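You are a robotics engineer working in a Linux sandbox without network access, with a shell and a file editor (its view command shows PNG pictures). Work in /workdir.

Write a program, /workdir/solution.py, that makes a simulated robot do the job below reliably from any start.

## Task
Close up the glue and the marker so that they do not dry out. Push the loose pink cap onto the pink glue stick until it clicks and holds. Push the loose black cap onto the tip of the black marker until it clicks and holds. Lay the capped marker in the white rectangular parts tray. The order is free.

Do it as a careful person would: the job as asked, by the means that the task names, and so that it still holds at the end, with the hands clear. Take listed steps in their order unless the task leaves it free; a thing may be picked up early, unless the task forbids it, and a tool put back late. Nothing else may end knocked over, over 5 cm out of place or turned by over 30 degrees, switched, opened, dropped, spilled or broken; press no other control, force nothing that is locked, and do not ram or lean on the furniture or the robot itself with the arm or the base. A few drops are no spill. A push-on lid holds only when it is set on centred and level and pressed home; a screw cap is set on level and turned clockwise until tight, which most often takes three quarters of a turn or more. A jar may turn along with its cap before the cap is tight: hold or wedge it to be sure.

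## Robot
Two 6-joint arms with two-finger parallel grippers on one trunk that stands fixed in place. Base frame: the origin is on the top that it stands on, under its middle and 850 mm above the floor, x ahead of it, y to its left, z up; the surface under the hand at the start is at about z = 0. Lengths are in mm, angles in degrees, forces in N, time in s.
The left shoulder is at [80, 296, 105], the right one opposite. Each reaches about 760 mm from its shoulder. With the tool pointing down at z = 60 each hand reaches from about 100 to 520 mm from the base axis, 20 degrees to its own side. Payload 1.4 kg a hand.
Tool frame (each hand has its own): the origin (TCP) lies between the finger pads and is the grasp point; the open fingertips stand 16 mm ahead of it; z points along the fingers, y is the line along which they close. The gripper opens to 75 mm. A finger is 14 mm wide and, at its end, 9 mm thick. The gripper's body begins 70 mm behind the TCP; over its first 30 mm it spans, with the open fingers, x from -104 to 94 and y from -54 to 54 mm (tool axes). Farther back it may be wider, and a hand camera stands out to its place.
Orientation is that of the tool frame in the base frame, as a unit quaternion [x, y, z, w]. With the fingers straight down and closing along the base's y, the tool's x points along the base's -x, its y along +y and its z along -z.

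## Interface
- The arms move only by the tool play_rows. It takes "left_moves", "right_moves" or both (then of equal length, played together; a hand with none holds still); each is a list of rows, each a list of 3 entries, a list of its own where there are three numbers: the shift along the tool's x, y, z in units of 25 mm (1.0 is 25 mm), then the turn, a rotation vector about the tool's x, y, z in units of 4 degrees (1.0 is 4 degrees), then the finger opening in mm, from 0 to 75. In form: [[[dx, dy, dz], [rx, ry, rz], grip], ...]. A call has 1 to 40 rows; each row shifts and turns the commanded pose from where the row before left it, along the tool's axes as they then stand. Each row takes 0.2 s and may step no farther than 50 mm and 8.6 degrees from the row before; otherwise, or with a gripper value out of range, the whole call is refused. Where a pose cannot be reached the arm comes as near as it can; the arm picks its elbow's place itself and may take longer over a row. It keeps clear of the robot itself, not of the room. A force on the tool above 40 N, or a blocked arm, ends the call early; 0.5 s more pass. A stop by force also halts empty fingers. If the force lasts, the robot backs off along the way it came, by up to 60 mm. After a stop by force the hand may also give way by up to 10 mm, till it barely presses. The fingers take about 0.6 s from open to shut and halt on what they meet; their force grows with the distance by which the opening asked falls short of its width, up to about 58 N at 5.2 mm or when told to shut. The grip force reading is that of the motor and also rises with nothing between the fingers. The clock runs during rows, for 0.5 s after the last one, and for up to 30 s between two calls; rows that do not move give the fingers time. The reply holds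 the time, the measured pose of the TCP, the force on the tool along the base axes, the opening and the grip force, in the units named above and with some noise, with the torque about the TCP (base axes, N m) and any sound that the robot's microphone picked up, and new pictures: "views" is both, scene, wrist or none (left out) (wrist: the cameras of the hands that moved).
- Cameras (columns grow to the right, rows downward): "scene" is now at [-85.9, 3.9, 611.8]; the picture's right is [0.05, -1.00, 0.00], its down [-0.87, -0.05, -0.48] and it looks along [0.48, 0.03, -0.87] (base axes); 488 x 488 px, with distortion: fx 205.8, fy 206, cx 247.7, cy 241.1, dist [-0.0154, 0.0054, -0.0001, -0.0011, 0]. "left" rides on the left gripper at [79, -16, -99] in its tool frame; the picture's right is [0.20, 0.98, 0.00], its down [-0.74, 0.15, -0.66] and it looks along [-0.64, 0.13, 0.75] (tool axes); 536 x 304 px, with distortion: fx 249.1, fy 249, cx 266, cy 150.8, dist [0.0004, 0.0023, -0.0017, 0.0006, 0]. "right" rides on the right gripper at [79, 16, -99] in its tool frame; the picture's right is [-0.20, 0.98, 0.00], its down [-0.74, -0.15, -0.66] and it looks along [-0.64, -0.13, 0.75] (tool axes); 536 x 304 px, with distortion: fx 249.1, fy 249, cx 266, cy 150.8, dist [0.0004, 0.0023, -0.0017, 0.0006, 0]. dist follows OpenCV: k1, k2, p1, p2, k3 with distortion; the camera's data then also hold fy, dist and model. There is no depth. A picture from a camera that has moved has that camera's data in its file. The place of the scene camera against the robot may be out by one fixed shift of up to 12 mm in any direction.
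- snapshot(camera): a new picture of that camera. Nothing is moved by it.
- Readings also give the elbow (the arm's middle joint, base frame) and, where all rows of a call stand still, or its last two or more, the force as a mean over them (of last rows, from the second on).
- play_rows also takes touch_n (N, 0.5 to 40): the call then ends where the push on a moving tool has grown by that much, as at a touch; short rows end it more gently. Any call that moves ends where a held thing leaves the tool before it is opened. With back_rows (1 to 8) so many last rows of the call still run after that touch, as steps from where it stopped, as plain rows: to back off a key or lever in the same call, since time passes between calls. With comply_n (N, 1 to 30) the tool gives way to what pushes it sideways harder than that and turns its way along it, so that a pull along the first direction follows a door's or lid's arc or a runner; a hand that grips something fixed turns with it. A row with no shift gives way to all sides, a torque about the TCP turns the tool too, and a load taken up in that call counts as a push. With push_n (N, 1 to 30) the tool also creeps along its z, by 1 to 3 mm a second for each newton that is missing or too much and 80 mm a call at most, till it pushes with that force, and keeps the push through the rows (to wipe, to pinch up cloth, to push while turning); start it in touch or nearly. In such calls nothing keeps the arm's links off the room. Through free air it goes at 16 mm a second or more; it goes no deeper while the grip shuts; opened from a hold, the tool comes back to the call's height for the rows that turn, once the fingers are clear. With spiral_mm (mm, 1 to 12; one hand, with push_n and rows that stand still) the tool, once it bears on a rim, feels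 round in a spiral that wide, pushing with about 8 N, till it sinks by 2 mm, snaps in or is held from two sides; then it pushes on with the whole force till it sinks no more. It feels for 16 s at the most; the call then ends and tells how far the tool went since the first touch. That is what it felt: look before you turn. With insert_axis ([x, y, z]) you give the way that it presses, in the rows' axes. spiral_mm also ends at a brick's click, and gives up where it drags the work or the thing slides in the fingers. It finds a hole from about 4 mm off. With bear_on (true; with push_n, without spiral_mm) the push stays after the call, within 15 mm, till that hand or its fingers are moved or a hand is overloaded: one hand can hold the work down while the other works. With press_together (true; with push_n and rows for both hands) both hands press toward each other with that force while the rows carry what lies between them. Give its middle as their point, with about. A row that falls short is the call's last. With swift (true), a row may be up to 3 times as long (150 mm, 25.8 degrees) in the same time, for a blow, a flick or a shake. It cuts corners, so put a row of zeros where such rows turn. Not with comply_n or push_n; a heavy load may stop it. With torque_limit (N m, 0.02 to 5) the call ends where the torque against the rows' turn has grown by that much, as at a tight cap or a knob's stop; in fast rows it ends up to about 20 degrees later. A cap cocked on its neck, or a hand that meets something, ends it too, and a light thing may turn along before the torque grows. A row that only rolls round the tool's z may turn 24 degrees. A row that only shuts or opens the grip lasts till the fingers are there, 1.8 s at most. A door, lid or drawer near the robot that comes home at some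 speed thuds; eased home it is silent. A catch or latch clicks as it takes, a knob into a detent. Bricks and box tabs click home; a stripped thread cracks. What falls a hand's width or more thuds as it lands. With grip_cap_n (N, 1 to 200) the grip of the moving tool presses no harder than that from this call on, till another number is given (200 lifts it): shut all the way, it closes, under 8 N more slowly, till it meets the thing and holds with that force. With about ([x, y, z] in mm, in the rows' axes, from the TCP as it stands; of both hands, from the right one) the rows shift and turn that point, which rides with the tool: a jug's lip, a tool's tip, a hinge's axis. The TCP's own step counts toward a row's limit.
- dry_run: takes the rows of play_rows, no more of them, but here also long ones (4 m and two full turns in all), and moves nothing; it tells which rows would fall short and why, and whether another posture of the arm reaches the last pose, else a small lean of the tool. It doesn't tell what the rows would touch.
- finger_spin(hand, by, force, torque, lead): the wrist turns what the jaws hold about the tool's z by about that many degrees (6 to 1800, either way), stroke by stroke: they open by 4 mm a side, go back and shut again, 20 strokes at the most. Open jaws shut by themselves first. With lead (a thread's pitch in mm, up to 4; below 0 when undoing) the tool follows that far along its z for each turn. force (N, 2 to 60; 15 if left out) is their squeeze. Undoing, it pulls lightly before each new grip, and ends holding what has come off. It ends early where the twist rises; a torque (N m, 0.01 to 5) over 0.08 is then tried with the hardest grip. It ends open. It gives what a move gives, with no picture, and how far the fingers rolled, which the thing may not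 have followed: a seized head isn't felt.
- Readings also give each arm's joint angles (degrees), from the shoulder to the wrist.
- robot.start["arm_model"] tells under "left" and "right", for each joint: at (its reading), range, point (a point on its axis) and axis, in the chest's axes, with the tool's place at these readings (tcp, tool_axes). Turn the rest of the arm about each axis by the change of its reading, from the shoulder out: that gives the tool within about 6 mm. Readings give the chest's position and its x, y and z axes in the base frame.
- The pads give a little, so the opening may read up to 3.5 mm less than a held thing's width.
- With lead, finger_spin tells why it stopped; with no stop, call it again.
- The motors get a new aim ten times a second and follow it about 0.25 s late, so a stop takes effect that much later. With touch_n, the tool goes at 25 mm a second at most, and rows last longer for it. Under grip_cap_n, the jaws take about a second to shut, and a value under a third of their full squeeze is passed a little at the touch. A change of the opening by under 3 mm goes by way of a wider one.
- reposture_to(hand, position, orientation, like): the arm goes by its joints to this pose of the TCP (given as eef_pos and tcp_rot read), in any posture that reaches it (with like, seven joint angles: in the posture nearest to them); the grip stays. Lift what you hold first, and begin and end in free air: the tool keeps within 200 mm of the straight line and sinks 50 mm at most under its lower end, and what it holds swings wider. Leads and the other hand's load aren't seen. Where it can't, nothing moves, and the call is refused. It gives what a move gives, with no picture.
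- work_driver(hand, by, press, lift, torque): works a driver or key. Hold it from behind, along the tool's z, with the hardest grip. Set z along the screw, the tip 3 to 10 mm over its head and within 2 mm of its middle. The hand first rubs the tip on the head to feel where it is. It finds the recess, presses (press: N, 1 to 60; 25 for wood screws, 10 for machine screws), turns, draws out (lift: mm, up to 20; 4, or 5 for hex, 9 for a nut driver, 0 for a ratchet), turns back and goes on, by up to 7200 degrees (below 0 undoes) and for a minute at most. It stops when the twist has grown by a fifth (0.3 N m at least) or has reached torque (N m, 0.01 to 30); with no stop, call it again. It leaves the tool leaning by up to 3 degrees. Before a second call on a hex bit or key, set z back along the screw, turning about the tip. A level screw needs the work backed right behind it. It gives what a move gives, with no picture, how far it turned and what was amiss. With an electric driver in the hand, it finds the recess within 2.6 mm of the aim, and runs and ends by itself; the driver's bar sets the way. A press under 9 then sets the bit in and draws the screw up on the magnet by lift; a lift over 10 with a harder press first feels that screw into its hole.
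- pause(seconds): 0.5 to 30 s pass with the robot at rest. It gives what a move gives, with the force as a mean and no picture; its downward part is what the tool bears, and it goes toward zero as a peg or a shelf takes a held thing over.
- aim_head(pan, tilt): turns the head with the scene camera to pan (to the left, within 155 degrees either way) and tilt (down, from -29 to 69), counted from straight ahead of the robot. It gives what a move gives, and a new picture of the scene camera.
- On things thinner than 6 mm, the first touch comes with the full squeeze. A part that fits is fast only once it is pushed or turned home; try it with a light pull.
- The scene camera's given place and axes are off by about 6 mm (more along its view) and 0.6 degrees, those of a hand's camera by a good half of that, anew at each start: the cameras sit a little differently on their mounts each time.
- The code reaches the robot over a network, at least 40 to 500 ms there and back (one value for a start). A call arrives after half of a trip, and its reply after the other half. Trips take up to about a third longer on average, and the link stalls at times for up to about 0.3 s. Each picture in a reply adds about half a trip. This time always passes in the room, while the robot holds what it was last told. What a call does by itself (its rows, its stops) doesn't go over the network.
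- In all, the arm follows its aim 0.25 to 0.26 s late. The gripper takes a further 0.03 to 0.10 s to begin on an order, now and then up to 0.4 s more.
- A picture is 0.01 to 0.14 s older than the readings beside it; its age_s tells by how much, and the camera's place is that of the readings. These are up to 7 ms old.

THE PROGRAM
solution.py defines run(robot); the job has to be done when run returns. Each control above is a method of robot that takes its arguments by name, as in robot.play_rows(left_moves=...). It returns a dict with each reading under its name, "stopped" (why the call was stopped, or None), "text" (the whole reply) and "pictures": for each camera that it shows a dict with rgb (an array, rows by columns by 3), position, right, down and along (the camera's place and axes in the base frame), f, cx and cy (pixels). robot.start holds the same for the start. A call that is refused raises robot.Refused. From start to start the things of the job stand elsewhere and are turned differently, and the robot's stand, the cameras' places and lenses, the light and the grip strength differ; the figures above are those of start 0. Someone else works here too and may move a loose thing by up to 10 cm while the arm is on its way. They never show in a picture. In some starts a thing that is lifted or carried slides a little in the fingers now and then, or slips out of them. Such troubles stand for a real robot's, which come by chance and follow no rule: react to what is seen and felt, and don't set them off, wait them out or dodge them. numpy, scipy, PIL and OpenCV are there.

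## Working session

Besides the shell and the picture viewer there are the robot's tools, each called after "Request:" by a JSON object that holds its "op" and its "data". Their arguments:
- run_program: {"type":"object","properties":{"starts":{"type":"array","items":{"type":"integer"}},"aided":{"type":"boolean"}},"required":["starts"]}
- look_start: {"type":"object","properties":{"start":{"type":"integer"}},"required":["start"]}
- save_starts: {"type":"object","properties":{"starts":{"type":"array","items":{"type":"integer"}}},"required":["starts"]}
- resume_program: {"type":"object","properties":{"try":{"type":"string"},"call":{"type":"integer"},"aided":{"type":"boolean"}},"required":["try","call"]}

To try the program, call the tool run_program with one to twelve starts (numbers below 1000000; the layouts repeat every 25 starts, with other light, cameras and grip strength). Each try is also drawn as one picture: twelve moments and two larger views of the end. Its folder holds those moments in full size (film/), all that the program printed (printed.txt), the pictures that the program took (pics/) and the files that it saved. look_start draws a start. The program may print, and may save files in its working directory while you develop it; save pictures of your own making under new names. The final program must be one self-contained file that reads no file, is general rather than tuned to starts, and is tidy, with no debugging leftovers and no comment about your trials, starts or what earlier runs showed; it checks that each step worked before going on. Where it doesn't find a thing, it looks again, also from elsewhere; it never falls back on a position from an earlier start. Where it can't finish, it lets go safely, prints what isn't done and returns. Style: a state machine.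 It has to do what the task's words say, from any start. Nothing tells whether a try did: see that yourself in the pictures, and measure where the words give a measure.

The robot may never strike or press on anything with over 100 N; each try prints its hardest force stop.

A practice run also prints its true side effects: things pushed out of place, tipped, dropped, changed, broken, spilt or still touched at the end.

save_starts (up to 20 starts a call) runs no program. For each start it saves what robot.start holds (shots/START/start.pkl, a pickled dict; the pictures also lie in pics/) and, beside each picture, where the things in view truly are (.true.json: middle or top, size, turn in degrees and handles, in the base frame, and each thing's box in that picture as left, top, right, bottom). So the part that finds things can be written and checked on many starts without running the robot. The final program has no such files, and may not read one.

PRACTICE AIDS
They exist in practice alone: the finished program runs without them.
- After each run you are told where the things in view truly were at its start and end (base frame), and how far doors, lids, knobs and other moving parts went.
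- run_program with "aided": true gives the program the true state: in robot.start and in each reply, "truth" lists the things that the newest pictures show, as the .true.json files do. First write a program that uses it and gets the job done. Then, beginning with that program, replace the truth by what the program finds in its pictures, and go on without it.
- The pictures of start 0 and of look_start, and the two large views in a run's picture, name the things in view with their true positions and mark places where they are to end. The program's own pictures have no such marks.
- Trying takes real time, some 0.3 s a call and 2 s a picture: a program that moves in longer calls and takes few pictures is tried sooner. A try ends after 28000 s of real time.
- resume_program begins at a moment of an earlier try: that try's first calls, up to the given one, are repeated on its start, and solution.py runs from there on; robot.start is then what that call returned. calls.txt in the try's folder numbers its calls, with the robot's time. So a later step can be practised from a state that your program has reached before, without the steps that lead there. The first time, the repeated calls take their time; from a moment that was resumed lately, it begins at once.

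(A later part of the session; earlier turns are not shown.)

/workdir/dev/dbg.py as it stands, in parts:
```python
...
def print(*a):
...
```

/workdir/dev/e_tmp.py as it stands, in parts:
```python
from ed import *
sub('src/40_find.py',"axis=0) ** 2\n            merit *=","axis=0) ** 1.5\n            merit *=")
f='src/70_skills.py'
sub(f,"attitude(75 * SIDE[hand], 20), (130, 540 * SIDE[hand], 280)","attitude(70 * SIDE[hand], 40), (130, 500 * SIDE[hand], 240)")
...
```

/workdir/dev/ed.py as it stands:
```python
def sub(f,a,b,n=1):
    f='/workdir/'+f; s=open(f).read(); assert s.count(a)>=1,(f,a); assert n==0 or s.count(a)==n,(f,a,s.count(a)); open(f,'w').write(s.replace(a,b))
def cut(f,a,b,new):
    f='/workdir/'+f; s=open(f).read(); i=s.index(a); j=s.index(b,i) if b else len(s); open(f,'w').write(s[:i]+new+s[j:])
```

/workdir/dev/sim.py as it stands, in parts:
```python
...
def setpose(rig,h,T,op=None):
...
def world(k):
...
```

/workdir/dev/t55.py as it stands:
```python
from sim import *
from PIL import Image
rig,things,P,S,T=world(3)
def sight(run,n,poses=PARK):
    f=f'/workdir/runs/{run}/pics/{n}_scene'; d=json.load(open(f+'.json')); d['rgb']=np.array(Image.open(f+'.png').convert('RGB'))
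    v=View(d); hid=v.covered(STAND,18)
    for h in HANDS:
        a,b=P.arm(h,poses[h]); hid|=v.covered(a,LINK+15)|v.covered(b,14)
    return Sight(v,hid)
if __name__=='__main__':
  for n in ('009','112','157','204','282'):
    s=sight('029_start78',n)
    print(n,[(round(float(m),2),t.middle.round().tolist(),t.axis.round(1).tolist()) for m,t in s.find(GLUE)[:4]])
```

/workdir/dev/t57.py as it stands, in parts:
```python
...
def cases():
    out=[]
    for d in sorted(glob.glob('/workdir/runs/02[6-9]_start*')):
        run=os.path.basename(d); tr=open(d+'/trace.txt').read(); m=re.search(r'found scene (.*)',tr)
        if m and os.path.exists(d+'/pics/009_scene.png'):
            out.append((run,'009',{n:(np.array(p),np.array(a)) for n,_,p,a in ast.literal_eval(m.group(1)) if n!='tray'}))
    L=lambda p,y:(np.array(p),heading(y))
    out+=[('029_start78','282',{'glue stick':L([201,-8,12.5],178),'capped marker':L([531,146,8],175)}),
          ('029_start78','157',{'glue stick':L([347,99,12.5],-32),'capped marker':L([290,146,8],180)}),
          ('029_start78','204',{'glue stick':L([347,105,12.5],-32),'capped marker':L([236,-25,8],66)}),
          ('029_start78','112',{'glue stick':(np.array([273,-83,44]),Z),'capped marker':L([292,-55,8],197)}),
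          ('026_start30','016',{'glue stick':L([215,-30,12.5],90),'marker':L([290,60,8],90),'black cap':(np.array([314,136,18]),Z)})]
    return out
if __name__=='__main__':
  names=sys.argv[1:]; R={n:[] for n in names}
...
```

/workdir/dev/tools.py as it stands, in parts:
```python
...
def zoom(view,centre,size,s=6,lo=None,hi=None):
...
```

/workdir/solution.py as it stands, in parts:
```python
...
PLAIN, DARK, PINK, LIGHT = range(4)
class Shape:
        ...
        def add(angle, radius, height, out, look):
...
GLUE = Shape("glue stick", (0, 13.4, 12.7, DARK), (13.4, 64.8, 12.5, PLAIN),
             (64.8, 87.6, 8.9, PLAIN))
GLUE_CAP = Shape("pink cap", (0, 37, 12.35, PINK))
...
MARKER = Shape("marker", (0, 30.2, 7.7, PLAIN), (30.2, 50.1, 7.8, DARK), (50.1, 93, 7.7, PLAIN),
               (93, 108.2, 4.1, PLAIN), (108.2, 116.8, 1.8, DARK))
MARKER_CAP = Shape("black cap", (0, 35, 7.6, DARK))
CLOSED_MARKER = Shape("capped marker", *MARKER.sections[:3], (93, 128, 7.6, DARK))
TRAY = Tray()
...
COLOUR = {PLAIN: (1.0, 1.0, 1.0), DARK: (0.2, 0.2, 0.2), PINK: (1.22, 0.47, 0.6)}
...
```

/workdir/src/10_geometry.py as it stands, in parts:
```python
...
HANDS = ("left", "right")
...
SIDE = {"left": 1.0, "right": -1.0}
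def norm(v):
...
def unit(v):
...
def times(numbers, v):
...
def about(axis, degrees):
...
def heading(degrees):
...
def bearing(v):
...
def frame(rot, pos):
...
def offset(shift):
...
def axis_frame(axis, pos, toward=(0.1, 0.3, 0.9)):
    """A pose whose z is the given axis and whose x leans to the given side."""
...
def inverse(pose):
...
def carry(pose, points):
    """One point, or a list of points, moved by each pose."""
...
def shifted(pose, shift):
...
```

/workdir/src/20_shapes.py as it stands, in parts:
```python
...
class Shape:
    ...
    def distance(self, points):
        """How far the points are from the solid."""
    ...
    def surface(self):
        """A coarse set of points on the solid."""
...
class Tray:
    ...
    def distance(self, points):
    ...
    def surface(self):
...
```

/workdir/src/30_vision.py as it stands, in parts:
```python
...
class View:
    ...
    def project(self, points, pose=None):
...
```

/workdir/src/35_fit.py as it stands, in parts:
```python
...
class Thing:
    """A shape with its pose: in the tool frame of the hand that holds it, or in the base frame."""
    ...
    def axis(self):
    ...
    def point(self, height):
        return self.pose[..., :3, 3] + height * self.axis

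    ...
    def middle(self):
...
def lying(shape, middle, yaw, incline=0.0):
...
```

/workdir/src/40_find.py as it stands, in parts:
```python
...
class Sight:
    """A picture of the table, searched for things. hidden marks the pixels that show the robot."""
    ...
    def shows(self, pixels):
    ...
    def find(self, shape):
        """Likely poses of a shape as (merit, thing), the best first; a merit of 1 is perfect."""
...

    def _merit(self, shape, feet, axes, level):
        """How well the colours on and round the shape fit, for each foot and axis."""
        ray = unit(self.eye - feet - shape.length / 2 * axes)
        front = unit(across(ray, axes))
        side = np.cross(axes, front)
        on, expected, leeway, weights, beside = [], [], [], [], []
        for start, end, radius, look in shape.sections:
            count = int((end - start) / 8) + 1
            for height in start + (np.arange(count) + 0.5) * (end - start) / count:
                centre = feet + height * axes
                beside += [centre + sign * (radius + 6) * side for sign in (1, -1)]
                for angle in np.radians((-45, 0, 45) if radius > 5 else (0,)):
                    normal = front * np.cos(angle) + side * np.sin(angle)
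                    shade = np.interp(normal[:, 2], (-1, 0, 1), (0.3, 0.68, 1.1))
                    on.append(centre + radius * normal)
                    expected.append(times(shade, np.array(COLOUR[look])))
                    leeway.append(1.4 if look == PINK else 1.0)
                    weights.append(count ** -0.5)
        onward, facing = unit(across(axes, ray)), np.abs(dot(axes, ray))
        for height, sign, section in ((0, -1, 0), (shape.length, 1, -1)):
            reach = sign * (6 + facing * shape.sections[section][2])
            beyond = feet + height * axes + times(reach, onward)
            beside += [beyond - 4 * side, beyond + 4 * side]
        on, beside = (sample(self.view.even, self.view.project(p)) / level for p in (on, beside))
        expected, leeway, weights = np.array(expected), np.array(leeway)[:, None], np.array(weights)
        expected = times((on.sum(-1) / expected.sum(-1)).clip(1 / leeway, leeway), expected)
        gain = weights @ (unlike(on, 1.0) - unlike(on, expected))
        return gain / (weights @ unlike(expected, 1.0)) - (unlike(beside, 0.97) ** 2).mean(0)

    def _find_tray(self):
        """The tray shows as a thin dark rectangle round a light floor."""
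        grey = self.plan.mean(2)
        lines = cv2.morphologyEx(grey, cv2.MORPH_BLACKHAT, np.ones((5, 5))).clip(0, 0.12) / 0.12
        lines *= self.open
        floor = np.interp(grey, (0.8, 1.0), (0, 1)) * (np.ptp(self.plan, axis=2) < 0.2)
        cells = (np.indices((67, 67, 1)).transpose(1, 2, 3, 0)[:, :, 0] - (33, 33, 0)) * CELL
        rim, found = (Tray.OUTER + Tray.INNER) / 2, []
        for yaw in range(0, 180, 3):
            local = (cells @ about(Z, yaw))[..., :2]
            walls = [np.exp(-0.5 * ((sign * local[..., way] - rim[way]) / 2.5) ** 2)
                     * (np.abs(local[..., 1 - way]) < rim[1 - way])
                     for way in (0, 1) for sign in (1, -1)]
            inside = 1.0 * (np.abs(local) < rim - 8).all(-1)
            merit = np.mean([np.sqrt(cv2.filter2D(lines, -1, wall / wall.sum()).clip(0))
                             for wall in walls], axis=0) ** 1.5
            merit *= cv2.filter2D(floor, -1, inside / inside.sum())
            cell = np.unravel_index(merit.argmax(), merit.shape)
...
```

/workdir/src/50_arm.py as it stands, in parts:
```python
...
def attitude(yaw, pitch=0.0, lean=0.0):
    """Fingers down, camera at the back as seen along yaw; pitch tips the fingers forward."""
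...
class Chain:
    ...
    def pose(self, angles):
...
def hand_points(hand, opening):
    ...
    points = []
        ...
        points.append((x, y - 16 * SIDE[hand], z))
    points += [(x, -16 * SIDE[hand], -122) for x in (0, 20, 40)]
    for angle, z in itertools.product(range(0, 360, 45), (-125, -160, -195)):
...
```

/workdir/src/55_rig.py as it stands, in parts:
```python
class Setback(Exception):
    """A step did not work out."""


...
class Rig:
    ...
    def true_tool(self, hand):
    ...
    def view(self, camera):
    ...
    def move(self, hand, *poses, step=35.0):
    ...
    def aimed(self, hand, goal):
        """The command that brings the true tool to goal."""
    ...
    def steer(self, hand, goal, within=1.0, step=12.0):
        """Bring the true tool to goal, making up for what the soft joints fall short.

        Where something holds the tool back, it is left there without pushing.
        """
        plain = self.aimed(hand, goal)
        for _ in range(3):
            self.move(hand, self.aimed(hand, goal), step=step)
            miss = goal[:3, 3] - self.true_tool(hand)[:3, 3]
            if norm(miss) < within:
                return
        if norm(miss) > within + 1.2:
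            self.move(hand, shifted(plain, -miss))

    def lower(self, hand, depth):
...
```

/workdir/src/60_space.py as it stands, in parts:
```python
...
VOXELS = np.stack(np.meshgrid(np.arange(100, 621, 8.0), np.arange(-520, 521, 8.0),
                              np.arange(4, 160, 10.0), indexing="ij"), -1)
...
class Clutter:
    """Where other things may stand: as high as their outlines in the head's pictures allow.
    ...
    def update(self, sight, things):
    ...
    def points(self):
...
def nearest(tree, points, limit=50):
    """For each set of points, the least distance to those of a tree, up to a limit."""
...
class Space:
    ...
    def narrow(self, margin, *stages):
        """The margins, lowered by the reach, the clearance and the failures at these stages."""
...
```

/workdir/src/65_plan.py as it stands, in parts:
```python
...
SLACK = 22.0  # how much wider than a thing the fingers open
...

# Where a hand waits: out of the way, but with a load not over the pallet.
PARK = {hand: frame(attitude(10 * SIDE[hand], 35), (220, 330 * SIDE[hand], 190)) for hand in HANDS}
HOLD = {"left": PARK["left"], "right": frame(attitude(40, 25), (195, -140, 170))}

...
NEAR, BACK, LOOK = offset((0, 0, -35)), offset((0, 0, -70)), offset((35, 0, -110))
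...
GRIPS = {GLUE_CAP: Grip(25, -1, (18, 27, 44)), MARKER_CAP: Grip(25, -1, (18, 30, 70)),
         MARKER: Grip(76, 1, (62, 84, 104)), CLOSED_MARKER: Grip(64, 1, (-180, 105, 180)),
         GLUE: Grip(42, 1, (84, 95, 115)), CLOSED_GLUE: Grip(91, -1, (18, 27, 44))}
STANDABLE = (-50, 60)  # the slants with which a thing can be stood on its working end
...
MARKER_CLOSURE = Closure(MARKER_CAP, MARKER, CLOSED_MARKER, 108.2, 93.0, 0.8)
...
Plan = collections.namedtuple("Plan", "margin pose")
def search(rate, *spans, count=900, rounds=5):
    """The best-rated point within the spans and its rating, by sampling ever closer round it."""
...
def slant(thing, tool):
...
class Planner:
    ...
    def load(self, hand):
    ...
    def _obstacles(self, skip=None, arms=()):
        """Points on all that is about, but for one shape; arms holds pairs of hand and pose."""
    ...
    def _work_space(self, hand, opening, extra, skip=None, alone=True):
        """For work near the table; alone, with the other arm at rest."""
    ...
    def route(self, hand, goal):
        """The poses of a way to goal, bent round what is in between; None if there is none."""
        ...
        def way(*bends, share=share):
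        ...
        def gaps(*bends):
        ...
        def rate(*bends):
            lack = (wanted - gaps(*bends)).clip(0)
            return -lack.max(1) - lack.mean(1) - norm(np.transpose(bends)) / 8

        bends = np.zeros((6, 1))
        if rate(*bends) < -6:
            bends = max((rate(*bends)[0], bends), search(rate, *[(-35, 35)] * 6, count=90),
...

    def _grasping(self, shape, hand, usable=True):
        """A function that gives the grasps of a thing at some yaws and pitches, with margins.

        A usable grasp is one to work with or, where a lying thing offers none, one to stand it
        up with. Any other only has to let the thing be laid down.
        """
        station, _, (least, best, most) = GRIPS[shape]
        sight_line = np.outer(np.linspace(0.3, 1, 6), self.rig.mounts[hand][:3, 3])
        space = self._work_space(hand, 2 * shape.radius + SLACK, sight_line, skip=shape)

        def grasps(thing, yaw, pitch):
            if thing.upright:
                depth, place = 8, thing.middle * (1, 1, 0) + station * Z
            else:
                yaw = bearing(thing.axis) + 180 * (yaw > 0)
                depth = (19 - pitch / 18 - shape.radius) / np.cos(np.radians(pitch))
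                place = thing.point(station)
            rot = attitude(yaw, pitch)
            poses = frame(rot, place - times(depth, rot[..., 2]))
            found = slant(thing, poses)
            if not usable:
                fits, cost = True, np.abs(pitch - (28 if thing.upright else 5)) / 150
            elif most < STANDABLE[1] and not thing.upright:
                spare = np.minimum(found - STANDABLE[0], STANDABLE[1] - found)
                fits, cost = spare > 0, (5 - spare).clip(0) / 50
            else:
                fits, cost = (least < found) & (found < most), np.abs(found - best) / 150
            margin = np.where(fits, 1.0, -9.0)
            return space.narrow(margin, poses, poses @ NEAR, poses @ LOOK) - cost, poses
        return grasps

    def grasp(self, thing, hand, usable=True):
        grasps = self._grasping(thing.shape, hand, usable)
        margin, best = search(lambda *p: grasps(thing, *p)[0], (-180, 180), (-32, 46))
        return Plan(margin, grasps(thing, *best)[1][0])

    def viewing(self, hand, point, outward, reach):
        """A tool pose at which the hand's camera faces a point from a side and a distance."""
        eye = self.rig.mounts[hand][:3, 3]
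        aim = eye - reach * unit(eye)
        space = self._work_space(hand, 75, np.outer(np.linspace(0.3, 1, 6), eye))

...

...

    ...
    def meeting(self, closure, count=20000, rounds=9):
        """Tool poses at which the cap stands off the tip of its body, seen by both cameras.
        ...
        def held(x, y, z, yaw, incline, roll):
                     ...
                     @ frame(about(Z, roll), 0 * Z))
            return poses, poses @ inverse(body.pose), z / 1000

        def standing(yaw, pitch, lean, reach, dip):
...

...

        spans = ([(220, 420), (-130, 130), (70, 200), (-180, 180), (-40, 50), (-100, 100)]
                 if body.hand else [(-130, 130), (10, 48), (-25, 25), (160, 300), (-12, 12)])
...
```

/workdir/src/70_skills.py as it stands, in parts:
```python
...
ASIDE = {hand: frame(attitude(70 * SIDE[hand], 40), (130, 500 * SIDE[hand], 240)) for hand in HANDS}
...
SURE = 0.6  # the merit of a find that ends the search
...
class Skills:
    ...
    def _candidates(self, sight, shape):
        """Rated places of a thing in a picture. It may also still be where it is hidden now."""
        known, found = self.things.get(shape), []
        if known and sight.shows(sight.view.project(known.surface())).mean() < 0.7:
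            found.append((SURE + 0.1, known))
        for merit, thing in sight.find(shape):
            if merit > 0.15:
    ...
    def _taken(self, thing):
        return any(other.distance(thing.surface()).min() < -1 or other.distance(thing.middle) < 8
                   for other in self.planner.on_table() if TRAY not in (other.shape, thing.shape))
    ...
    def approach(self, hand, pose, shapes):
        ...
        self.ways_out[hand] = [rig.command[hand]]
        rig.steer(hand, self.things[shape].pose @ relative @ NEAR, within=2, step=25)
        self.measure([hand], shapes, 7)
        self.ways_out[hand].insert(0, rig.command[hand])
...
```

View /tmp/a.png

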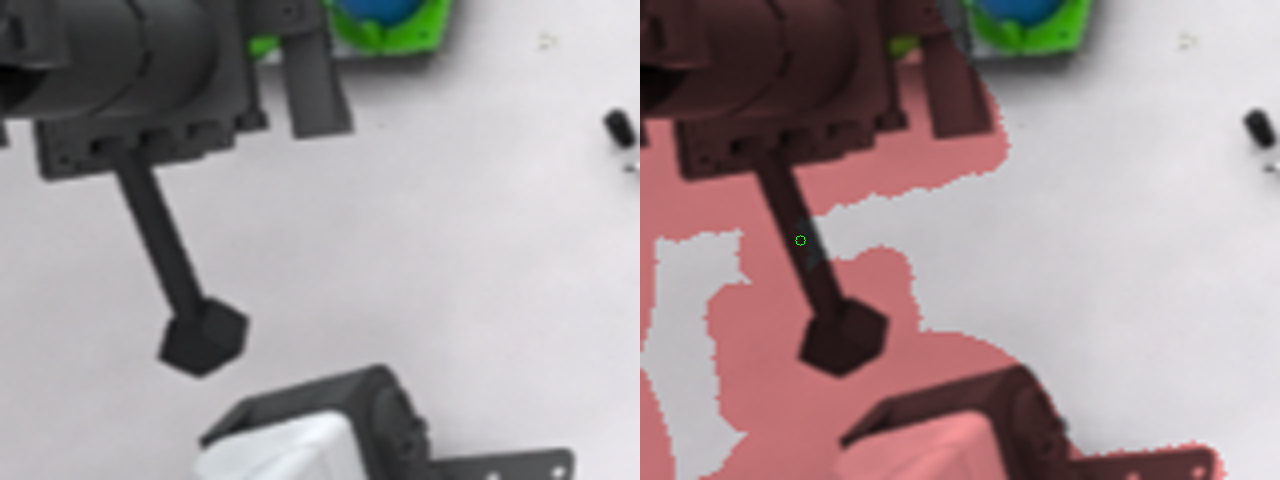

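```bash
cd /workdir/dev; sed -i 's/L(\[215,-30,12.5\],90)/L([193,-8,12.5],90)/' t57.py; cat > /tmp/e.py <<'E'
from ed import *
sub('src/50_arm.py', "points += [(x, -16 * SIDE[hand], -122) for x in (0, 20, 40)]", "points += itertools.product((0, 20, 40), [-16 * SIDE[hand]], (-104, -122))")
E
PYTHONPATH=. python /tmp/e.py
cat > t58.py <<'E'
from t57 import *
import inspect, textwrap
C=cases(); C=C[:38:3]+C[38:]; SS=[sight(r,n) for r,n,_ in C]
code=src[src.index('    def _merit('):src.index('    def _find_tray(')]
def variant(tag,subs,foot=.62):
    c=code
    for a,b in subs:
        assert a in c,a; c=c.replace(a,b)
    g=dict(Sight._merit.__globals__); g['COLOUR']={**COLOUR,GREY:(foot,)*3}; exec(textwrap.dedent(c),g); old=Sight._merit; Sight._merit=g['_merit']
    R=[];E=[]
    for (run,n,tr),s in zip(C,SS):
        k='glue stick'; th={k:Thing(SHAPES[k],axis_frame(unit(a),p-SHAPES[k].length/2*unit(a))) for k,(p,a) in tr.items()}
        f=s.find(GLUE); ok=lambda t:norm(t.middle-th[k].middle)<22 and t.axis@th[k].axis>.8
        good=max([m for m,t in f if ok(t)],default=-1)+.15*th[k].upright
        free=lambda t:not any(o.distance(t.surface()).min()<-1 or o.distance(t.middle)<8 for kk,o in th.items() if kk!=k)
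        bad=max([(m+0.15*t.upright,t.middle.round().tolist()) for m,t in f if not ok(t) and free(t)],default=(0,0))
        (R if n=='009' else E).append((good,*bad))
    r=np.array([x[:2] for x in R]); print(tag,'good',np.percentile(r[:,0],[0,50]).round(2),'bad',np.percentile(r[:,1],[50,100]).round(2),max(R,key=lambda x:x[1])[2],'|',' '.join('%.2f/%.2f'%e[:2] for e in E),flush=True)
    Sight._merit=old
A=("(-45, 0, 45) if radius > 5 else (0,)","(-60, -30, 0, 30, 60) if radius > 8.5 else (-45, 0, 45) if radius > 5 else (0,)")
SH=("(-1, 0, 1), (0.3, 0.68, 1.1)","(-1, 0, 0.6, 1), (0.3, 0.65, 0.8, 1.1)")
W=("weights.append(count ** -0.5)","weights.append(1.0)")
if __name__=='__main__':
    variant('base',[]); variant('ang',[A]); variant('ang+sh',[A,SH]); variant('sh',[SH]); variant('ang+sh+w',[A,SH,W]); variant('ang+sh .5',[A,SH],.5); variant('ang+sh+w .5',[A,SH,W],.5)
E
python t58.py
```

```text
base good [0.87 0.91] bad [0.6  0.66] [384.0, 53.0, 13.0] | 0.52/0.43 0.54/0.49 0.46/0.49 0.22/0.47 -1.00/0.46
ang good [0.79 0.83] bad [0.47 0.52] [385.0, 220.0, 13.0] | 0.51/0.30 0.54/0.30 0.49/0.30 0.14/0.34 0.44/0.24
ang+sh good [0.72 0.77] bad [0.35 0.44] [385.0, 220.0, 13.0] | 0.61/0.25 0.55/0.19 0.55/0.17 0.11/0.18 0.52/0.20
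sh good [0.82 0.87] bad [0.46 0.56] [372.0, 52.0, 13.0] | 0.61/0.25 0.63/0.36 0.56/0.36 0.19/0.39 0.25/0.47
ang+sh+w good [0.75 0.79] bad [0.38 0.48] [385.0, 220.0, 13.0] | 0.61/0.31 0.54/0.23 0.53/0.22 0.18/0.22 0.49/0.30
ang+sh .5 good [0.68 0.73] bad [0.28 0.39] [355.0, 18.0, 13.0] | 0.47/0.24 0.49/0.12 0.48/0.11 0.06/0.11 0.36/0.16
ang+sh+w .5 good [0.72 0.77] bad [0.3 0.4] [355.0, 19.0, 13.0] | 0.50/0.28 0.49/0.18 0.49/0.17 0.14/0.17 0.38/0.28
```

```bash
cd /workdir/dev; cat > t59.py <<'E'
from t57 import *
import textwrap
code=src[src.index('    def _merit('):src.index('    def _find_tray(')]
A=("(-45, 0, 45) if radius > 5 else (0,)","(-60, -30, 0, 30, 60) if radius > 8.5 else (-45, 0, 45) if radius > 5 else (0,)")
A2=("(-45, 0, 45) if radius > 5 else (0,)","(-60, -30, 0, 30, 60) if radius > 8.5 and look != PINK else (-45, 0, 45) if radius > 5 else (0,)")
SH=("(-1, 0, 1), (0.3, 0.68, 1.1)","(-1, 0, 0.6, 1), (0.3, 0.65, 0.8, 1.1)")
def mk(subs):
    c=code
    for a,b in subs: assert a in c; c=c.replace(a,b)
    g=dict(Sight._merit.__globals__); exec(textwrap.dedent(c),g); return g['_merit']
V=[mk([]),mk([A,SH]),mk([A2,SH])]
pool={}
for d in sorted(glob.glob('/workdir/runs/02[6-9]_start*')):
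    run=os.path.basename(d); F=re.findall(r'found scene (.*)',open(d+'/trace.txt').read()); pics=sorted(glob.glob(d+'/pics/*_scene.png'))[1:]
    done=set()
    for f,p in zip(F,pics):
        for n,m,pos,a in ast.literal_eval(f):
            key=(n,abs(a[2])>.7)
            if n not in('tray','glue stick') and m>.66 and m!=.7 and (key,round(pos[0]/40)) not in done: done.add((key,round(pos[0]/40))); pool.setdefault(key,[]).append((run,os.path.basename(p)[:3],np.array(pos),np.array(a)))
rng=np.random.default_rng(0)
for key,L in pool.items():
    R=[]
    for i in rng.permutation(len(L))[:10]:
        run,n,pos,a=L[i]; s=sight(run,n); r=[]
        for v in V:
            Sight._merit=v; f=s.find(SHAPES[key[0]])
            r+=[max([m for m,t in f if norm(t.middle-pos)<15 and t.upright==key[1]],default=np.nan),max([m for m,t in f if norm(t.middle-pos)<25 and t.upright!=key[1]],default=0),max([m for m,t in f if norm(t.middle-pos)>70],default=0)]
        R.append(r)
    R=np.array(R); print(key,len(R),' | '.join('%.2f(%.2f) flip %.2f bad %.2f'%(np.nanmedian(R[:,j]),np.nanmin(R[:,j]),np.median(R[:,j+1]),np.median(R[:,j+2])) for j in (0,3,6)),flush=True)
E
time python t59.py
```

```text
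('black cap', True) 10 0.81(0.61) flip 0.73 bad 0.64 | 0.80(0.60) flip 0.71 bad 0.65 | 0.80(0.60) flip 0.71 bad 0.65
('pink cap', True) 10 0.81(0.74) flip 0.43 bad 0.00 | 0.74(0.65) flip 0.39 bad 0.00 | 0.81(0.74) flip 0.46 bad 0.00
('marker', False) 10 0.59(0.44) flip 0.00 bad 0.41 | 0.62(0.52) flip 0.00 bad 0.38 | 0.62(0.52) flip 0.00 bad 0.38
('black cap', False) 10 0.81(0.59) flip 0.53 bad 0.64 | 0.80(0.58) flip 0.52 bad 0.65 | 0.80(0.58) flip 0.52 bad 0.65
('capped marker', False) 10 0.65(0.44) flip 0.00 bad 0.04 | 0.57(0.37) flip 0.00 bad 0.03 | 0.57(0.37) flip 0.00 bad 0.03
('capped glue stick', True) 10 0.79(0.66) flip 0.00 bad 0.00 | 0.69(0.58) flip 0.00 bad 0.00 | 0.71(0.59) flip 0.00 bad 0.00
real	0m52.274s
user	0m52.203s
sys	0m0.248s
```

```bash
cd /workdir/dev; cat > /tmp/e.py <<'E'
from ed import *
sub('src/40_find.py', """            count = int((end - start) / 8) + 1
""", """            count = int((end - start) / 8) + 1
            angles = (-45, 0, 45) if radius > 5 else (0,)
            if radius > 8.5 and look != PINK:  # it stands out from the table by its shaded flanks
                angles = (-60, -30, 0, 30, 60)
""")
sub('src/40_find.py', "for angle in np.radians((-45, 0, 45) if radius > 5 else (0,)):", "for angle in np.radians(angles):")
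sub('src/40_find.py', "(-1, 0, 1), (0.3, 0.68, 1.1)", "(-1, 0, 0.6, 1), (0.3, 0.65, 0.8, 1.1)")

sub('src/70_skills.py', '''        """Rated places of a thing in a picture. It may also still be where it is hidden now."""
        known, found = self.things.get(shape), []
        if known and sight.shows(sight.view.project(known.surface())).mean() < 0.7:
            found.append((SURE + 0.1, known))
''', '''        """Rated places of a thing in a picture, and where it last was: likely, if that is hidden."""
        known, found = self.things.get(shape), []
        if known:
            hidden = sight.shows(sight.view.project(known.surface())).mean() < 0.7
            found.append((SURE + 0.1 if hidden else 0.4, known))
''')
sub('src/70_skills.py', "other.distance(thing.surface()).min() < -1 or", "other.distance(thing.surface()).min() < -3 or")

sub('src/35_fit.py', "return self.pose[..., :3, 3] + height * self.axis", "return self.pose[..., :3, 3] + times(height, self.axis)")
sub('src/65_plan.py', '''        up with. Any other only has to let the thing be laid down.
''', '''        up with. Any other only has to let the thing be laid down, and may be slid along it.
''')
sub('src/65_plan.py', "def grasps(thing, yaw, pitch):", "def grasps(thing, yaw, pitch, slide=0.0):")
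sub('src/65_plan.py', """                place = thing.point(station)
""", """                middle = shape.barrel / 2
                place = thing.point(station if usable else middle + slide * (middle - 10))
""")
sub('src/65_plan.py', """                fits, cost = True, np.abs(pitch - (28 if thing.upright else 5)) / 150
""", """                fits, cost = True, np.abs(pitch - 5 - 23 * thing.upright) / 150 + slide ** 2 / 8
""")
sub('src/65_plan.py', """        margin, best = search(lambda *p: grasps(thing, *p)[0], (-180, 180), (-32, 46))
""", """        margin, best = search(lambda *p: grasps(thing, *p)[0], (-180, 180), (-32, 46), (-1, 1))
""")
sub('src/65_plan.py', '''# Where a hand waits: out of the way, but with a load not over the pallet.
''', '''# Where a hand waits: out of the way, and with a load where that would fall on bare table.
''')
sub('src/65_plan.py', '''HOLD = {"left": PARK["left"], "right": frame(attitude(40, 25), (195, -140, 170))}''',
 '''HOLD = {"left": frame(attitude(5, 3), (260, 340, 90)),
        "right": frame(attitude(40, 25), (195, -140, 170))}''')
sub('src/65_plan.py', """            lack = (wanted - gaps(*bends)).clip(0)
            return -lack.max(1) - lack.mean(1) - norm(np.transpose(bends)) / 8
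""", """            lack = (wanted - gaps(*bends)).clip(0)
            heights = chain.pose(way(*bends).reshape(-1, 6))[:, 2, 3].reshape(lack.shape)
            rise = (heights.max(1) - heights[:, [0, -1]].max(1)) * bool(self.load(hand))
            return -lack.max(1) - lack.mean(1) - norm(np.transpose(bends)) / 8 - rise / 12
""")
sub('src/65_plan.py', """            return poses, poses @ inverse(body.pose), z / 1000
""", """            under = np.column_stack([x, y, 0 * z + 50])[:, None]
            crowding = (170 - nearest(spaces[other].tree, under, 170)) / 350
            return poses, poses @ inverse(body.pose), z / 800 + crowding
""")
sub('src/65_plan.py', "[(220, 420), (-130, 130), (70, 200),", "[(220, 420), (-130, 220), (70, 200),")
sub('src/55_rig.py', """        Where something holds the tool back, it is left there without pushing.
        \"\"\"
        plain = self.aimed(hand, goal)
        for _ in range(3):
            self.move(hand, self.aimed(hand, goal), step=step)
            miss = goal[:3, 3] - self.true_tool(hand)[:3, 3]
            if norm(miss) < within:
                return
        if norm(miss) > within + 1.2:
            self.move(hand, shifted(plain, -miss))
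""", """        Where something holds the tool back, it is left there without pushing. Returns how far
        it fell short.
        \"\"\"
        plain = self.aimed(hand, goal)
        for attempt in range(3):
            self.move(hand, self.aimed(hand, goal), step=step)
            miss = goal[:3, 3] - self.true_tool(hand)[:3, 3]
            if norm(miss) < within or (attempt and norm(miss) > HELD_BACK):
                break
        if norm(miss) > within + 1.2:
            self.move(hand, shifted(plain, -miss))
        return norm(miss)
""")
sub('src/55_rig.py', '''class Setback(Exception):''', '''HELD_BACK = 6.0  # the shortfall that shows the tool to have met something


class Setback(Exception):''')
sub('src/70_skills.py', """        rig.steer(hand, self.things[shape].pose @ relative @ NEAR, within=2, step=25)
""", """        if rig.steer(hand, self.things[shape].pose @ relative @ NEAR, 2, 25) > HELD_BACK:
            raise Setback(f"something is in the way to the {shape.name}")
""")
E
PYTHONPATH=. python /tmp/e.py; head -12 ../src/55_rig.py; tail -5 ../src/50_arm.py; awk 'length>100{print FILENAME": "FNR}' ../src/*.py
cat > t60.py <<'E'
from sim import *
def hold(shape,h,sl,depth):
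    g=GRIPS[shape]; end=about(Y,sl)@Z; ax=g.sense*end
    return Thing(shape,axis_frame(ax,depth*Z-g.station*ax,-Z),h)
for k in map(int,sys.argv[1:]):
    rig,things,P,S,T=world(k); cap=things[MARKER_CAP]; o=[]
    things[MARKER]=hold(MARKER,'left',93,11); setpose(rig,'left',HOLD['left'],15); rig.grip['left']=0
    g=P.grasp(cap,'right'); setpose(rig,'right',g.pose@LOOK,15); rig.grip['right']=0
    for ms in (93,103):
        things[MARKER]=hold(MARKER,'left',ms,11); things[MARKER_CAP]=hold(MARKER_CAP,'right',30,12)
        setpose(rig,'right',g.pose@LOOK,15)
        p=P.meeting(MARKER_CLOSURE); m=carry(p.pose['left'],things[MARKER].middle); c=carry(p.pose['right'],things[MARKER_CAP].middle)
        r1=P.route('right',p.pose['right']); setpose(rig,'right',p.pose['right'],15); r2=P.route('left',p.pose['left'])
        d=lambda q:norm((q-things[GLUE].middle)[:2])
        o.append('m%.2f mk%s cap%s stick %.0f %.0f top %s'%(p.margin,m.round(),c.round(),d(m),d(c),[r and round(max(q[2,3] for q in r)) for r in (r1,r2)]))
    print(k,things[GLUE].middle[:2].round(),'g%.2f'%g.margin,' | '.join(o),flush=True)
E
python t60.py 0 1 2 3 4 5 6 7 8 9 10 11 12 > /tmp/o1 & python t60.py 13 14 15 16 17 18 19 20 21 22 23 24 > /tmp/o2; wait; cat /tmp/o1 /tmp/o2
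```

```text
HELD_BACK = 6.0  # the shortfall that shows the tool to have met something


class Setback(Exception):
    """A step did not work out."""


def line(start, goal, step=40.0, sweep=7.0):
    """Poses in even steps along the straight way from start to goal."""
    count = max(norm(goal[:3, 3] - start[:3, 3]) / step,
                norm(turn_vector(goal[:3, :3] @ start[:3, :3].T)) / sweep)
    count = int(count) + 1
    for angle, z in itertools.product(range(0, 360, 45), (-125, -160, -195)):
        points.append(heading(angle) * 36 + (-44, 0, z))
    return np.array(points, float)


../src/70_skills.py: 51
0 [336.  17.] g1.00 m1.00 mk[259. 206.  70.] cap[191. 133. 136.] stick 204 185 top [148, 94] | m0.68 mk[276. 220.  70.] cap[283. 141. 160.] stick 212 135 top [172, 117]
1 [197.  53.] g0.92 m1.00 mk[312. 185. 111.] cap[201. 157. 148.] stick 175 104 top [155, 122] | m0.66 mk[307. 219.  79.] cap[228. 187. 164.] stick 199 138 top [178, 131]
2 [291.  39.] g1.00 m1.00 mk[251. 220.  70.] cap[304. 149. 151.] stick 185 111 top [163, 119] | m0.69 mk[260. 220.  78.] cap[241. 128. 153.] stick 184 103 top [164, 99]
3 [282. -82.] g1.00 m1.00 mk[289. 180.  72.] cap[338. 117. 162.] stick 262 206 top [175, 136] | m0.67 mk[263. 185.  70.] cap[184. 157. 156.] stick 268 258 top [169, 108]
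4 [159.  36.] g1.00 m1.00 mk[321.  77.  70.] cap[323.  -2. 161.] stick 167 168 top [174, 124] | m0.65 mk[220. 203.  70.] cap[153. 165. 161.] stick 178 129 top [175, 116]
5 [182. -41.] g0.94 m1.00 mk[223. 118.  98.] cap[165.  59. 185.] stick 164 101 top [198, 116] | m0.65 mk[239. 220.  73.] cap[208. 148. 164.] stick 267 191 top [176, 154]
6 [303. -30.] g1.00 m1.00 mk[264. 209.  70.] cap[312. 138. 153.] stick 243 168 top [166, 142] | m0.68 mk[282. 220.  70.] cap[199. 139.  99.] stick 251 199 top [108, 87]
7 [201.  16.] g1.00 m1.00 mk[339. 129. 122.] cap[230. 129. 172.] stick 179 117 top [181, 134] | m0.67 mk[309. 179.  70.] cap[228. 119. 136.] stick 195 107 top [149, 112]
8 [309.  33.] g0.68 m1.00 mk[231. 182.  70.] cap[263. 112. 162.] stick 168 91 top [175, 128] | m0.65 mk[231. 182.  70.] cap[242.  89. 145.] stick 168 88 top [156, 126]
9 [320.  62.] g0.65 m1.00 mk[294. 220.  70.] cap[205. 154. 117.] stick 160 147 top [160, 92] | m0.68 mk[244. 220. 105.] cap[157. 167. 168.] stick 175 194 top [185, 123]
10 [ 162. -138.] g1.00 m1.00 mk[307. 110.  70.] cap[210. 100. 139.] stick 287 243 top [151, 90] | m0.65 mk[259.  93.  70.] cap[177.  63. 152.] stick 250 202 top [165, 109]
11 [157.  -8.] g1.00 m1.00 mk[307. 166.  70.] cap[219. 102. 120.] stick 230 126 top [139, 84] | m0.67 mk[273. 219.  70.] cap[330. 167. 162.] stick 255 246 top [175, 148]
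12 [ 315. -115.] g1.00 m1.00 mk[257. 218.  70.] cap[175. 167. 141.] stick 338 315 top [152, 109] | m0.65 mk[268. 220.  70.] cap[198. 164. 150.] stick 338 303 top [164, 106]
13 [283.  -2.] g1.00 m1.00 mk[280. 208.  86.] cap[324. 144. 177.] stick 210 152 top [190, 113] | m0.65 mk[303. 187.  70.] cap[292. 106. 158.] stick 190 108 top [170, 135]
14 [217. -98.] g1.00 m1.00 mk[267. 214.  70.] cap[176. 149. 114.] stick 316 251 top [122, 90] | m0.68 mk[253.  93.  71.] cap[195.  27. 153.] stick 194 127 top [166, 94]
15 [ 348. -103.] g1.00 m1.00 mk[247. 137.  70.] cap[251.  32. 127.] stick 261 166 top [136, 89] | m0.69 mk[264. 189.  70.] cap[192. 161. 162.] stick 303 307 top [176, 105]
16 [167.  -6.] g0.92 m1.00 mk[265. 158.  91.] cap[200. 113. 182.] stick 191 124 top [197, 109] | m0.68 mk[254. 188.  70.] cap[187. 149. 161.] stick 212 156 top [176, 98]
17 [345.  61.] g1.00 m1.00 mk[224. 171. 120.] cap[241.  95. 212.] stick 163 109 top [224, 141] | m0.67 mk[226. 185.  70.] cap[187. 109. 155.] stick 172 165 top [167, 115]
18 [202. -58.] g1.00 m1.00 mk[276. 148.  70.] cap[270.  69. 160.] stick 219 144 top [173, 130] | m0.67 mk[272. 136.  70.] cap[214.  68. 150.] stick 206 127 top [161, 117]
19 [ 309. -183.] g1.00 m1.00 mk[250. 220. 106.] cap[168. 162. 171.] stick 407 373 top [183, 121] | m0.68 mk[249. 220.  71.] cap[204. 123. 125.] stick 407 323 top [134, 87]
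20 [ 279. -244.] g1.00 m1.00 mk[282.  33.  70.] cap[194.  33. 151.] stick 277 289 top [164, 117] | m0.70 mk[266. 130.  70.] cap[280.  51. 159.] stick 374 295 top [170, 125]
21 [238.   4.] g1.00 m1.00 mk[223. 165. 104.] cap[139. 124. 180.] stick 162 155 top [193, 120] | m0.66 mk[223. 166.  70.] cap[153. 134. 162.] stick 163 156 top [176, 105]
22 [ 188. -102.] g1.00 m1.00 mk[256. 175.  70.] cap[177. 123. 143.] stick 286 226 top [155, 95] | m0.71 mk[281. 136.  73.] cap[324.  66. 160.] stick 256 216 top [173, 136]
23 [ 340. -129.] g1.00 m1.00 mk[307. 183.  70.] cap[207. 133. 114.] stick 314 294 top [122, 84] | m0.64 mk[283. 104.  70.] cap[203. 117. 159.] stick 240 282 top [173, 117]
24 [187.  53.] g1.00 m1.00 mk[346.  66.  70.] cap[258.  40. 147.] stick 160 72 top [159, 105] | m0.69 mk[348.  66.  70.] cap[321. -17. 152.] stick 161 151 top [165, 117]
```

```bash
cd /workdir/dev; sed -i 's|"""Rated places of a thing in a picture, and where it last was: likely, if that is hidden."""|"""Rated places of a thing in a picture, and its last place: likely, if that is hidden."""|' ../src/70_skills.py; cat > t61.py <<'E'
from sim import *
from t55 import sight
def mkworld(k,run,n):
    rig,things,P,S,T=world(k); P.clutter=Clutter(); s=sight(run,n); things[TRAY]=s.find(TRAY)[0][1]
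    return rig,things,P,s
rig,things,P,s=mkworld(2,'029_start77','064'); del things[MARKER_CAP]
things[MARKER]=lying(MARKER,np.array([453,298,8.]),180); P.clutter.update(s,things.values())
def rep(th):
    for h in HANDS:
        for u in (True,False):
            p=P.grasp(th,h,u); print('  ',h,u,'%.2f'%p.margin,p.pose[:3,3].round(),p.pose[:3,2].round(2),end='')
    print()
rep(things[MARKER])
rig,things,P,s=mkworld(3,'029_start78','112'); del things[MARKER_CAP],things[MARKER]
things[GLUE]=Thing(GLUE,offset((273,-83,0))); things[CLOSED_MARKER]=lying(CLOSED_MARKER,np.array([292,-55,8.]),197); P.clutter.update(s,things.values())
rep(things[CLOSED_MARKER])
rig,things,P,s=mkworld(2,'029_start77','009'); P.clutter.update(s,things.values()); del things[MARKER_CAP]
rng=np.random.default_rng(0); res=[]
for i in range(60):
    th=lying(MARKER,np.array([rng.uniform(130,520),rng.uniform(-200,400),8]),rng.uniform(0,360)); things.pop(MARKER,None)
    if cKDTree(P._obstacles()).query(th.surface())[0].min()<3: continue
    things[MARKER]=th; m=max(P.grasp(th,h,False).margin for h in HANDS); res.append(m)
    if m<.35: print(th.middle.round(),th.axis.round(1),'%.2f'%m)
print(len(res),np.percentile(res,[0,10,25,50]).round(2))
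E
python t61.py
```

```text
   left True -0.01 [435. 298.  19.] [ 0.01 -0.   -1.  ]   left False 0.07 [464. 298.  19.] [ 0.08 -0.   -1.  ]   right True -8.35 [433. 298.  18.] [ 0.24 -0.   -0.97]   right False -5.28 [419. 298.  17.] [ 0.72 -0.   -0.69]
   left True 0.04 [289. -56.  18.] [ 0.24  0.07 -0.97]   left False 0.10 [305. -51.  19.] [ 0.11  0.03 -0.99]   right True 0.04 [289. -56.  18.] [ 0.24  0.07 -0.97]   right False 0.54 [316. -48.  19.] [ 0.01  0.   -1.  ]
[136. 288.   8.] [ 0.9 -0.5  0. ] -0.14
[370.  30.   8.] [ 1. -0.  0.] 0.31
[362.   3.   8.] [-0.8  0.6  0. ] 0.26
[163. 300.   8.] [ 0.2 -1.   0. ] -0.08
[146. 239.   8.] [-0.8 -0.7  0. ] 0.09
[141. 232.   8.] [1.  0.1 0. ] 0.09
[156. 305.   8.] [0.9 0.4 0. ] -0.03
45 [-0.14  0.16  0.58  0.86]
```

```bash
cd /workdir/dev; cat > t62.py <<'E'
from sim import *
from t55 import sight
def show(P,x0,x1,y0,y1,th):
    H=np.logical_and.accumulate(P.clutter.marked,axis=2).sum(2); xs=VOXELS[:,0,0,0]; ys=VOXELS[0,:,0,1]
    print('    y from',y1,'to',y0)
    for i in np.flatnonzero((xs>=x0)&(xs<=x1))[::-1]:
        print('%4d'%xs[i],''.join('#' if th.distance(np.array([xs[i],ys[j],8.]))<1 else '.123456789abcdefgh'[H[i,j]] for j in np.flatnonzero((ys>=y0)&(ys<=y1))[::-1]))
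if __name__=='__main__':
    rig,things,P,S,T=world(2); P.clutter=Clutter(); s=sight('029_start77','009'); things[TRAY]=s.find(TRAY)[0][1]; P.clutter.update(s,things.values()); del things[MARKER_CAP]
    things[MARKER]=th=lying(MARKER,np.array([453,298,8.]),180)
    s=sight('029_start77','064',ASIDE); P.clutter.update(s,things.values()); show(P,340,540,200,480,th)
    c=s.view.project(np.array([453,330,8.])); cv2.imwrite('/tmp/a.png',zoom(s.view,c,(130,100),5,0,255))
E
python t62.py
```

```text
    y from 480 to 200
 540 ggggggggggggggggg6..................
 532 ggggggggggggggggg6..................
 524 gggggggggggggggggg6.................
 516 gggggggggggggggggg6.................
 508 gggggggggggggggggg6...##............
 500 gggggggggggggggggg6...##............
 492 ggggggggggggggggggg...##............
 484 ggggggggggggggggggg...##............
 476 ggggggggggggggggggg...##............
 468 ggggggggggggggggggg...##............
 460 ggggggggggggggggg.....##............
 452 ggggggggggggggggg.....##............
 444 gggggggggggggggg......##............
 436 gggggggggggggggg......##............
 428 gggggggggggggg........##............
 420 gggggggg..............##............
 412 ggggg..................#............
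 404 ggggg..................#............
 396 gggggg.................#............
 388 gggggg..............................
 380 ggggggg.............................
 372 ggggggg.............................
 364 ggggggg.............................
 356 gggggggg............................
 348 gggggg..............................
 340 gg..................................
```

View /tmp/a.png

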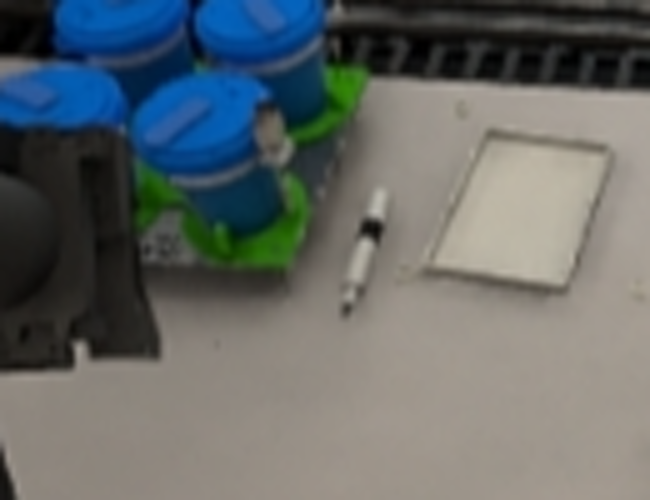

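```bash
cd /workdir/dev; cat > /tmp/e.py <<'E'
from ed import *
cut('src/65_plan.py', "    def _grasping(self, shape, hand, usable=True):", "    def viewing(self, hand, point, outward, reach):", '''    def _grasping(self, shape, hand, usable=True):
        """A function that gives the grasps of a thing at some yaws and pitches, with margins.

        A usable grasp is one to work with or, where a lying thing offers none, one to stand it
        up with. Any other only has to let the thing be laid down: it may slide along and lean.
        """
        station, _, (least, best, most) = GRIPS[shape]
        sight_line = np.outer(np.linspace(0.3, 1, 6), self.rig.mounts[hand][:3, 3])
        space = self._work_space(hand, 2 * shape.radius + SLACK, sight_line, skip=shape)

        def grasps(thing, yaw, pitch, slide=0.0, lean=0.0):
            if thing.upright:
                rot, depth = attitude(yaw, pitch), 8
                place = thing.middle * (1, 1, 0) + station * Z
            else:
                rot = about(thing.axis, lean) @ attitude(bearing(thing.axis) + 180 * (yaw > 0), pitch)
                raised = (shape.radius + SLACK / 2 + 3) * np.abs(rot[..., 2, 1])
                depth = (19 - pitch / 18 - shape.radius + raised) / np.cos(np.radians(pitch))
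                middle = shape.barrel / 2
                place = thing.point(station if usable else middle + slide * (middle - 10))
            poses = frame(rot, place - times(depth, rot[..., 2]))
            found = slant(thing, poses)
            if not usable:
                fits = True
                cost = np.abs(pitch - 5 - 23 * thing.upright) / 150 + slide ** 2 / 8 + np.abs(lean) / 60
            elif most < STANDABLE[1] and not thing.upright:
                spare = np.minimum(found - STANDABLE[0], STANDABLE[1] - found)
                fits, cost = spare > 0, (5 - spare).clip(0) / 50
            else:
                fits, cost = (least < found) & (found < most), np.abs(found - best) / 150
            margin = np.where(fits, 1.0, -9.0)
            return space.narrow(margin, poses, poses @ NEAR, poses @ LOOK) - cost, poses
        return grasps

    def grasp(self, thing, hand, usable=True):
        grasps = self._grasping(thing.shape, hand, usable)
        spans = [(-180, 180), (-32, 46)] + [(-1, 1), (-18, 18)] * (not usable)
        margin, best = search(lambda *p: grasps(thing, *p)[0], *spans, count=450 * len(spans))
        return Plan(margin, grasps(thing, *best)[1][0])

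''')
E
PYTHONPATH=. python /tmp/e.py; grep -n "^def about" -A6 ../src/10_geometry.py; cat > t61.py <<'E'
from sim import *
from t55 import sight
def mkworld(k,run,n):
    rig,things,P,S,T=world(k); P.clutter=Clutter(); s=sight(run,n); things[TRAY]=s.find(TRAY)[0][1]
    return rig,things,P,s
def rep(th):
    for h in HANDS:
        p=P.grasp(th,h,False); print('  ',h,'%.2f'%p.margin,p.pose[:3,3].round(),p.pose[:3,2].round(2),end='')
    print()
rig,things,P,s=mkworld(2,'029_start77','009'); P.clutter.update(s,things.values()); del things[MARKER_CAP]
things[MARKER]=lying(MARKER,np.array([453,298,8.]),180); rep(things[MARKER])
def m0(th,h):
    g=P._grasping(th.shape,h,False); return search(lambda *p:g(th,*p)[0],(-180,180),(-32,46),(-1,1))[0]
rng=np.random.default_rng(0); del things[MARKER]
for shape in (MARKER,MARKER_CAP,GLUE_CAP):
  res=[]; keep=things.pop(shape,None)
  while len(res)<30:
    c=things[GLUE].middle if len(res)%2 else np.array([430,350,0])
    p=(c+heading(rng.uniform(0,360))*rng.uniform(22,75))*(1,1,0)+shape.radius*Z
    th=lying(shape,p,rng.uniform(0,360)); things.pop(shape,None)
    if cKDTree(P.clutter.points()).query(th.surface())[0].min()<12 or things[GLUE].distance(th.surface()).min()<1: continue
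    things[shape]=th; res.append((max(m0(th,h) for h in HANDS),max(P.grasp(th,h,False).margin for h in HANDS)))
  things.pop(shape); r=np.array(res)
  for k,n in ((0,'cups'),(1,'stick')): print(shape.name,n,'plain',np.sort(r[k::2,0]).round(1),'\n          lean',np.sort(r[k::2,1]).round(1))
E
python t61.py
```

```text
39:def about(axis, degrees):
40-    return turn(times(degrees, axis))
41-
42-
43-def turn_vector(rot):
44-    return Rotation.from_matrix(rot).as_rotvec(degrees=True)
45-
   left 0.59 [456. 294.  23.] [ 0.12  0.23 -0.97]   right -3.06 [416. 292.  27.] [ 0.53  0.26 -0.81]
marker cups plain [0.1 0.1 0.2 0.3 0.3 0.5 0.6 0.6 0.7 0.7 0.8 0.8 0.8 0.9 0.9] 
          lean [0.2 0.3 0.6 0.6 0.7 0.7 0.7 0.8 0.8 0.8 0.9 0.9 0.9 0.9 0.9]
marker stick plain [0.3 0.3 0.5 0.5 0.5 0.6 0.6 0.7 0.8 0.8 0.8 0.8 0.9 0.9 0.9] 
          lean [0.3 0.4 0.5 0.7 0.7 0.7 0.8 0.8 0.8 0.8 0.8 0.8 0.9 0.9 0.9]
black cap cups plain [0.1 0.1 0.1 0.1 0.1 0.1 0.1 0.2 0.2 0.3 0.4 0.5 0.5 0.8 0.8] 
          lean [0.1 0.1 0.2 0.2 0.3 0.4 0.5 0.6 0.6 0.6 0.6 0.7 0.8 0.8 0.8]
black cap stick plain [0.1 0.1 0.1 0.1 0.2 0.2 0.2 0.4 0.5 0.6 0.7 0.7 0.7 0.8 0.8] 
          lean [0.1 0.1 0.1 0.1 0.2 0.3 0.4 0.5 0.6 0.7 0.7 0.8 0.8 0.8 0.9]
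pink cap cups plain [-0.   0.1  0.1  0.1  0.1  0.2  0.2  0.3  0.3  0.4  0.5  0.5  0.6  0.8  0.8] 
          lean [0.1 0.1 0.3 0.4 0.4 0.4 0.5 0.5 0.5 0.5 0.6 0.7 0.8 0.8 0.8]
pink cap stick plain [0.  0.  0.1 0.1 0.1 0.1 0.3 0.4 0.4 0.5 0.5 0.6 0.6 0.7 0.8] 
          lean [0.  0.  0.1 0.1 0.1 0.1 0.4 0.5 0.5 0.5 0.6 0.6 0.6 0.7 0.8]
```

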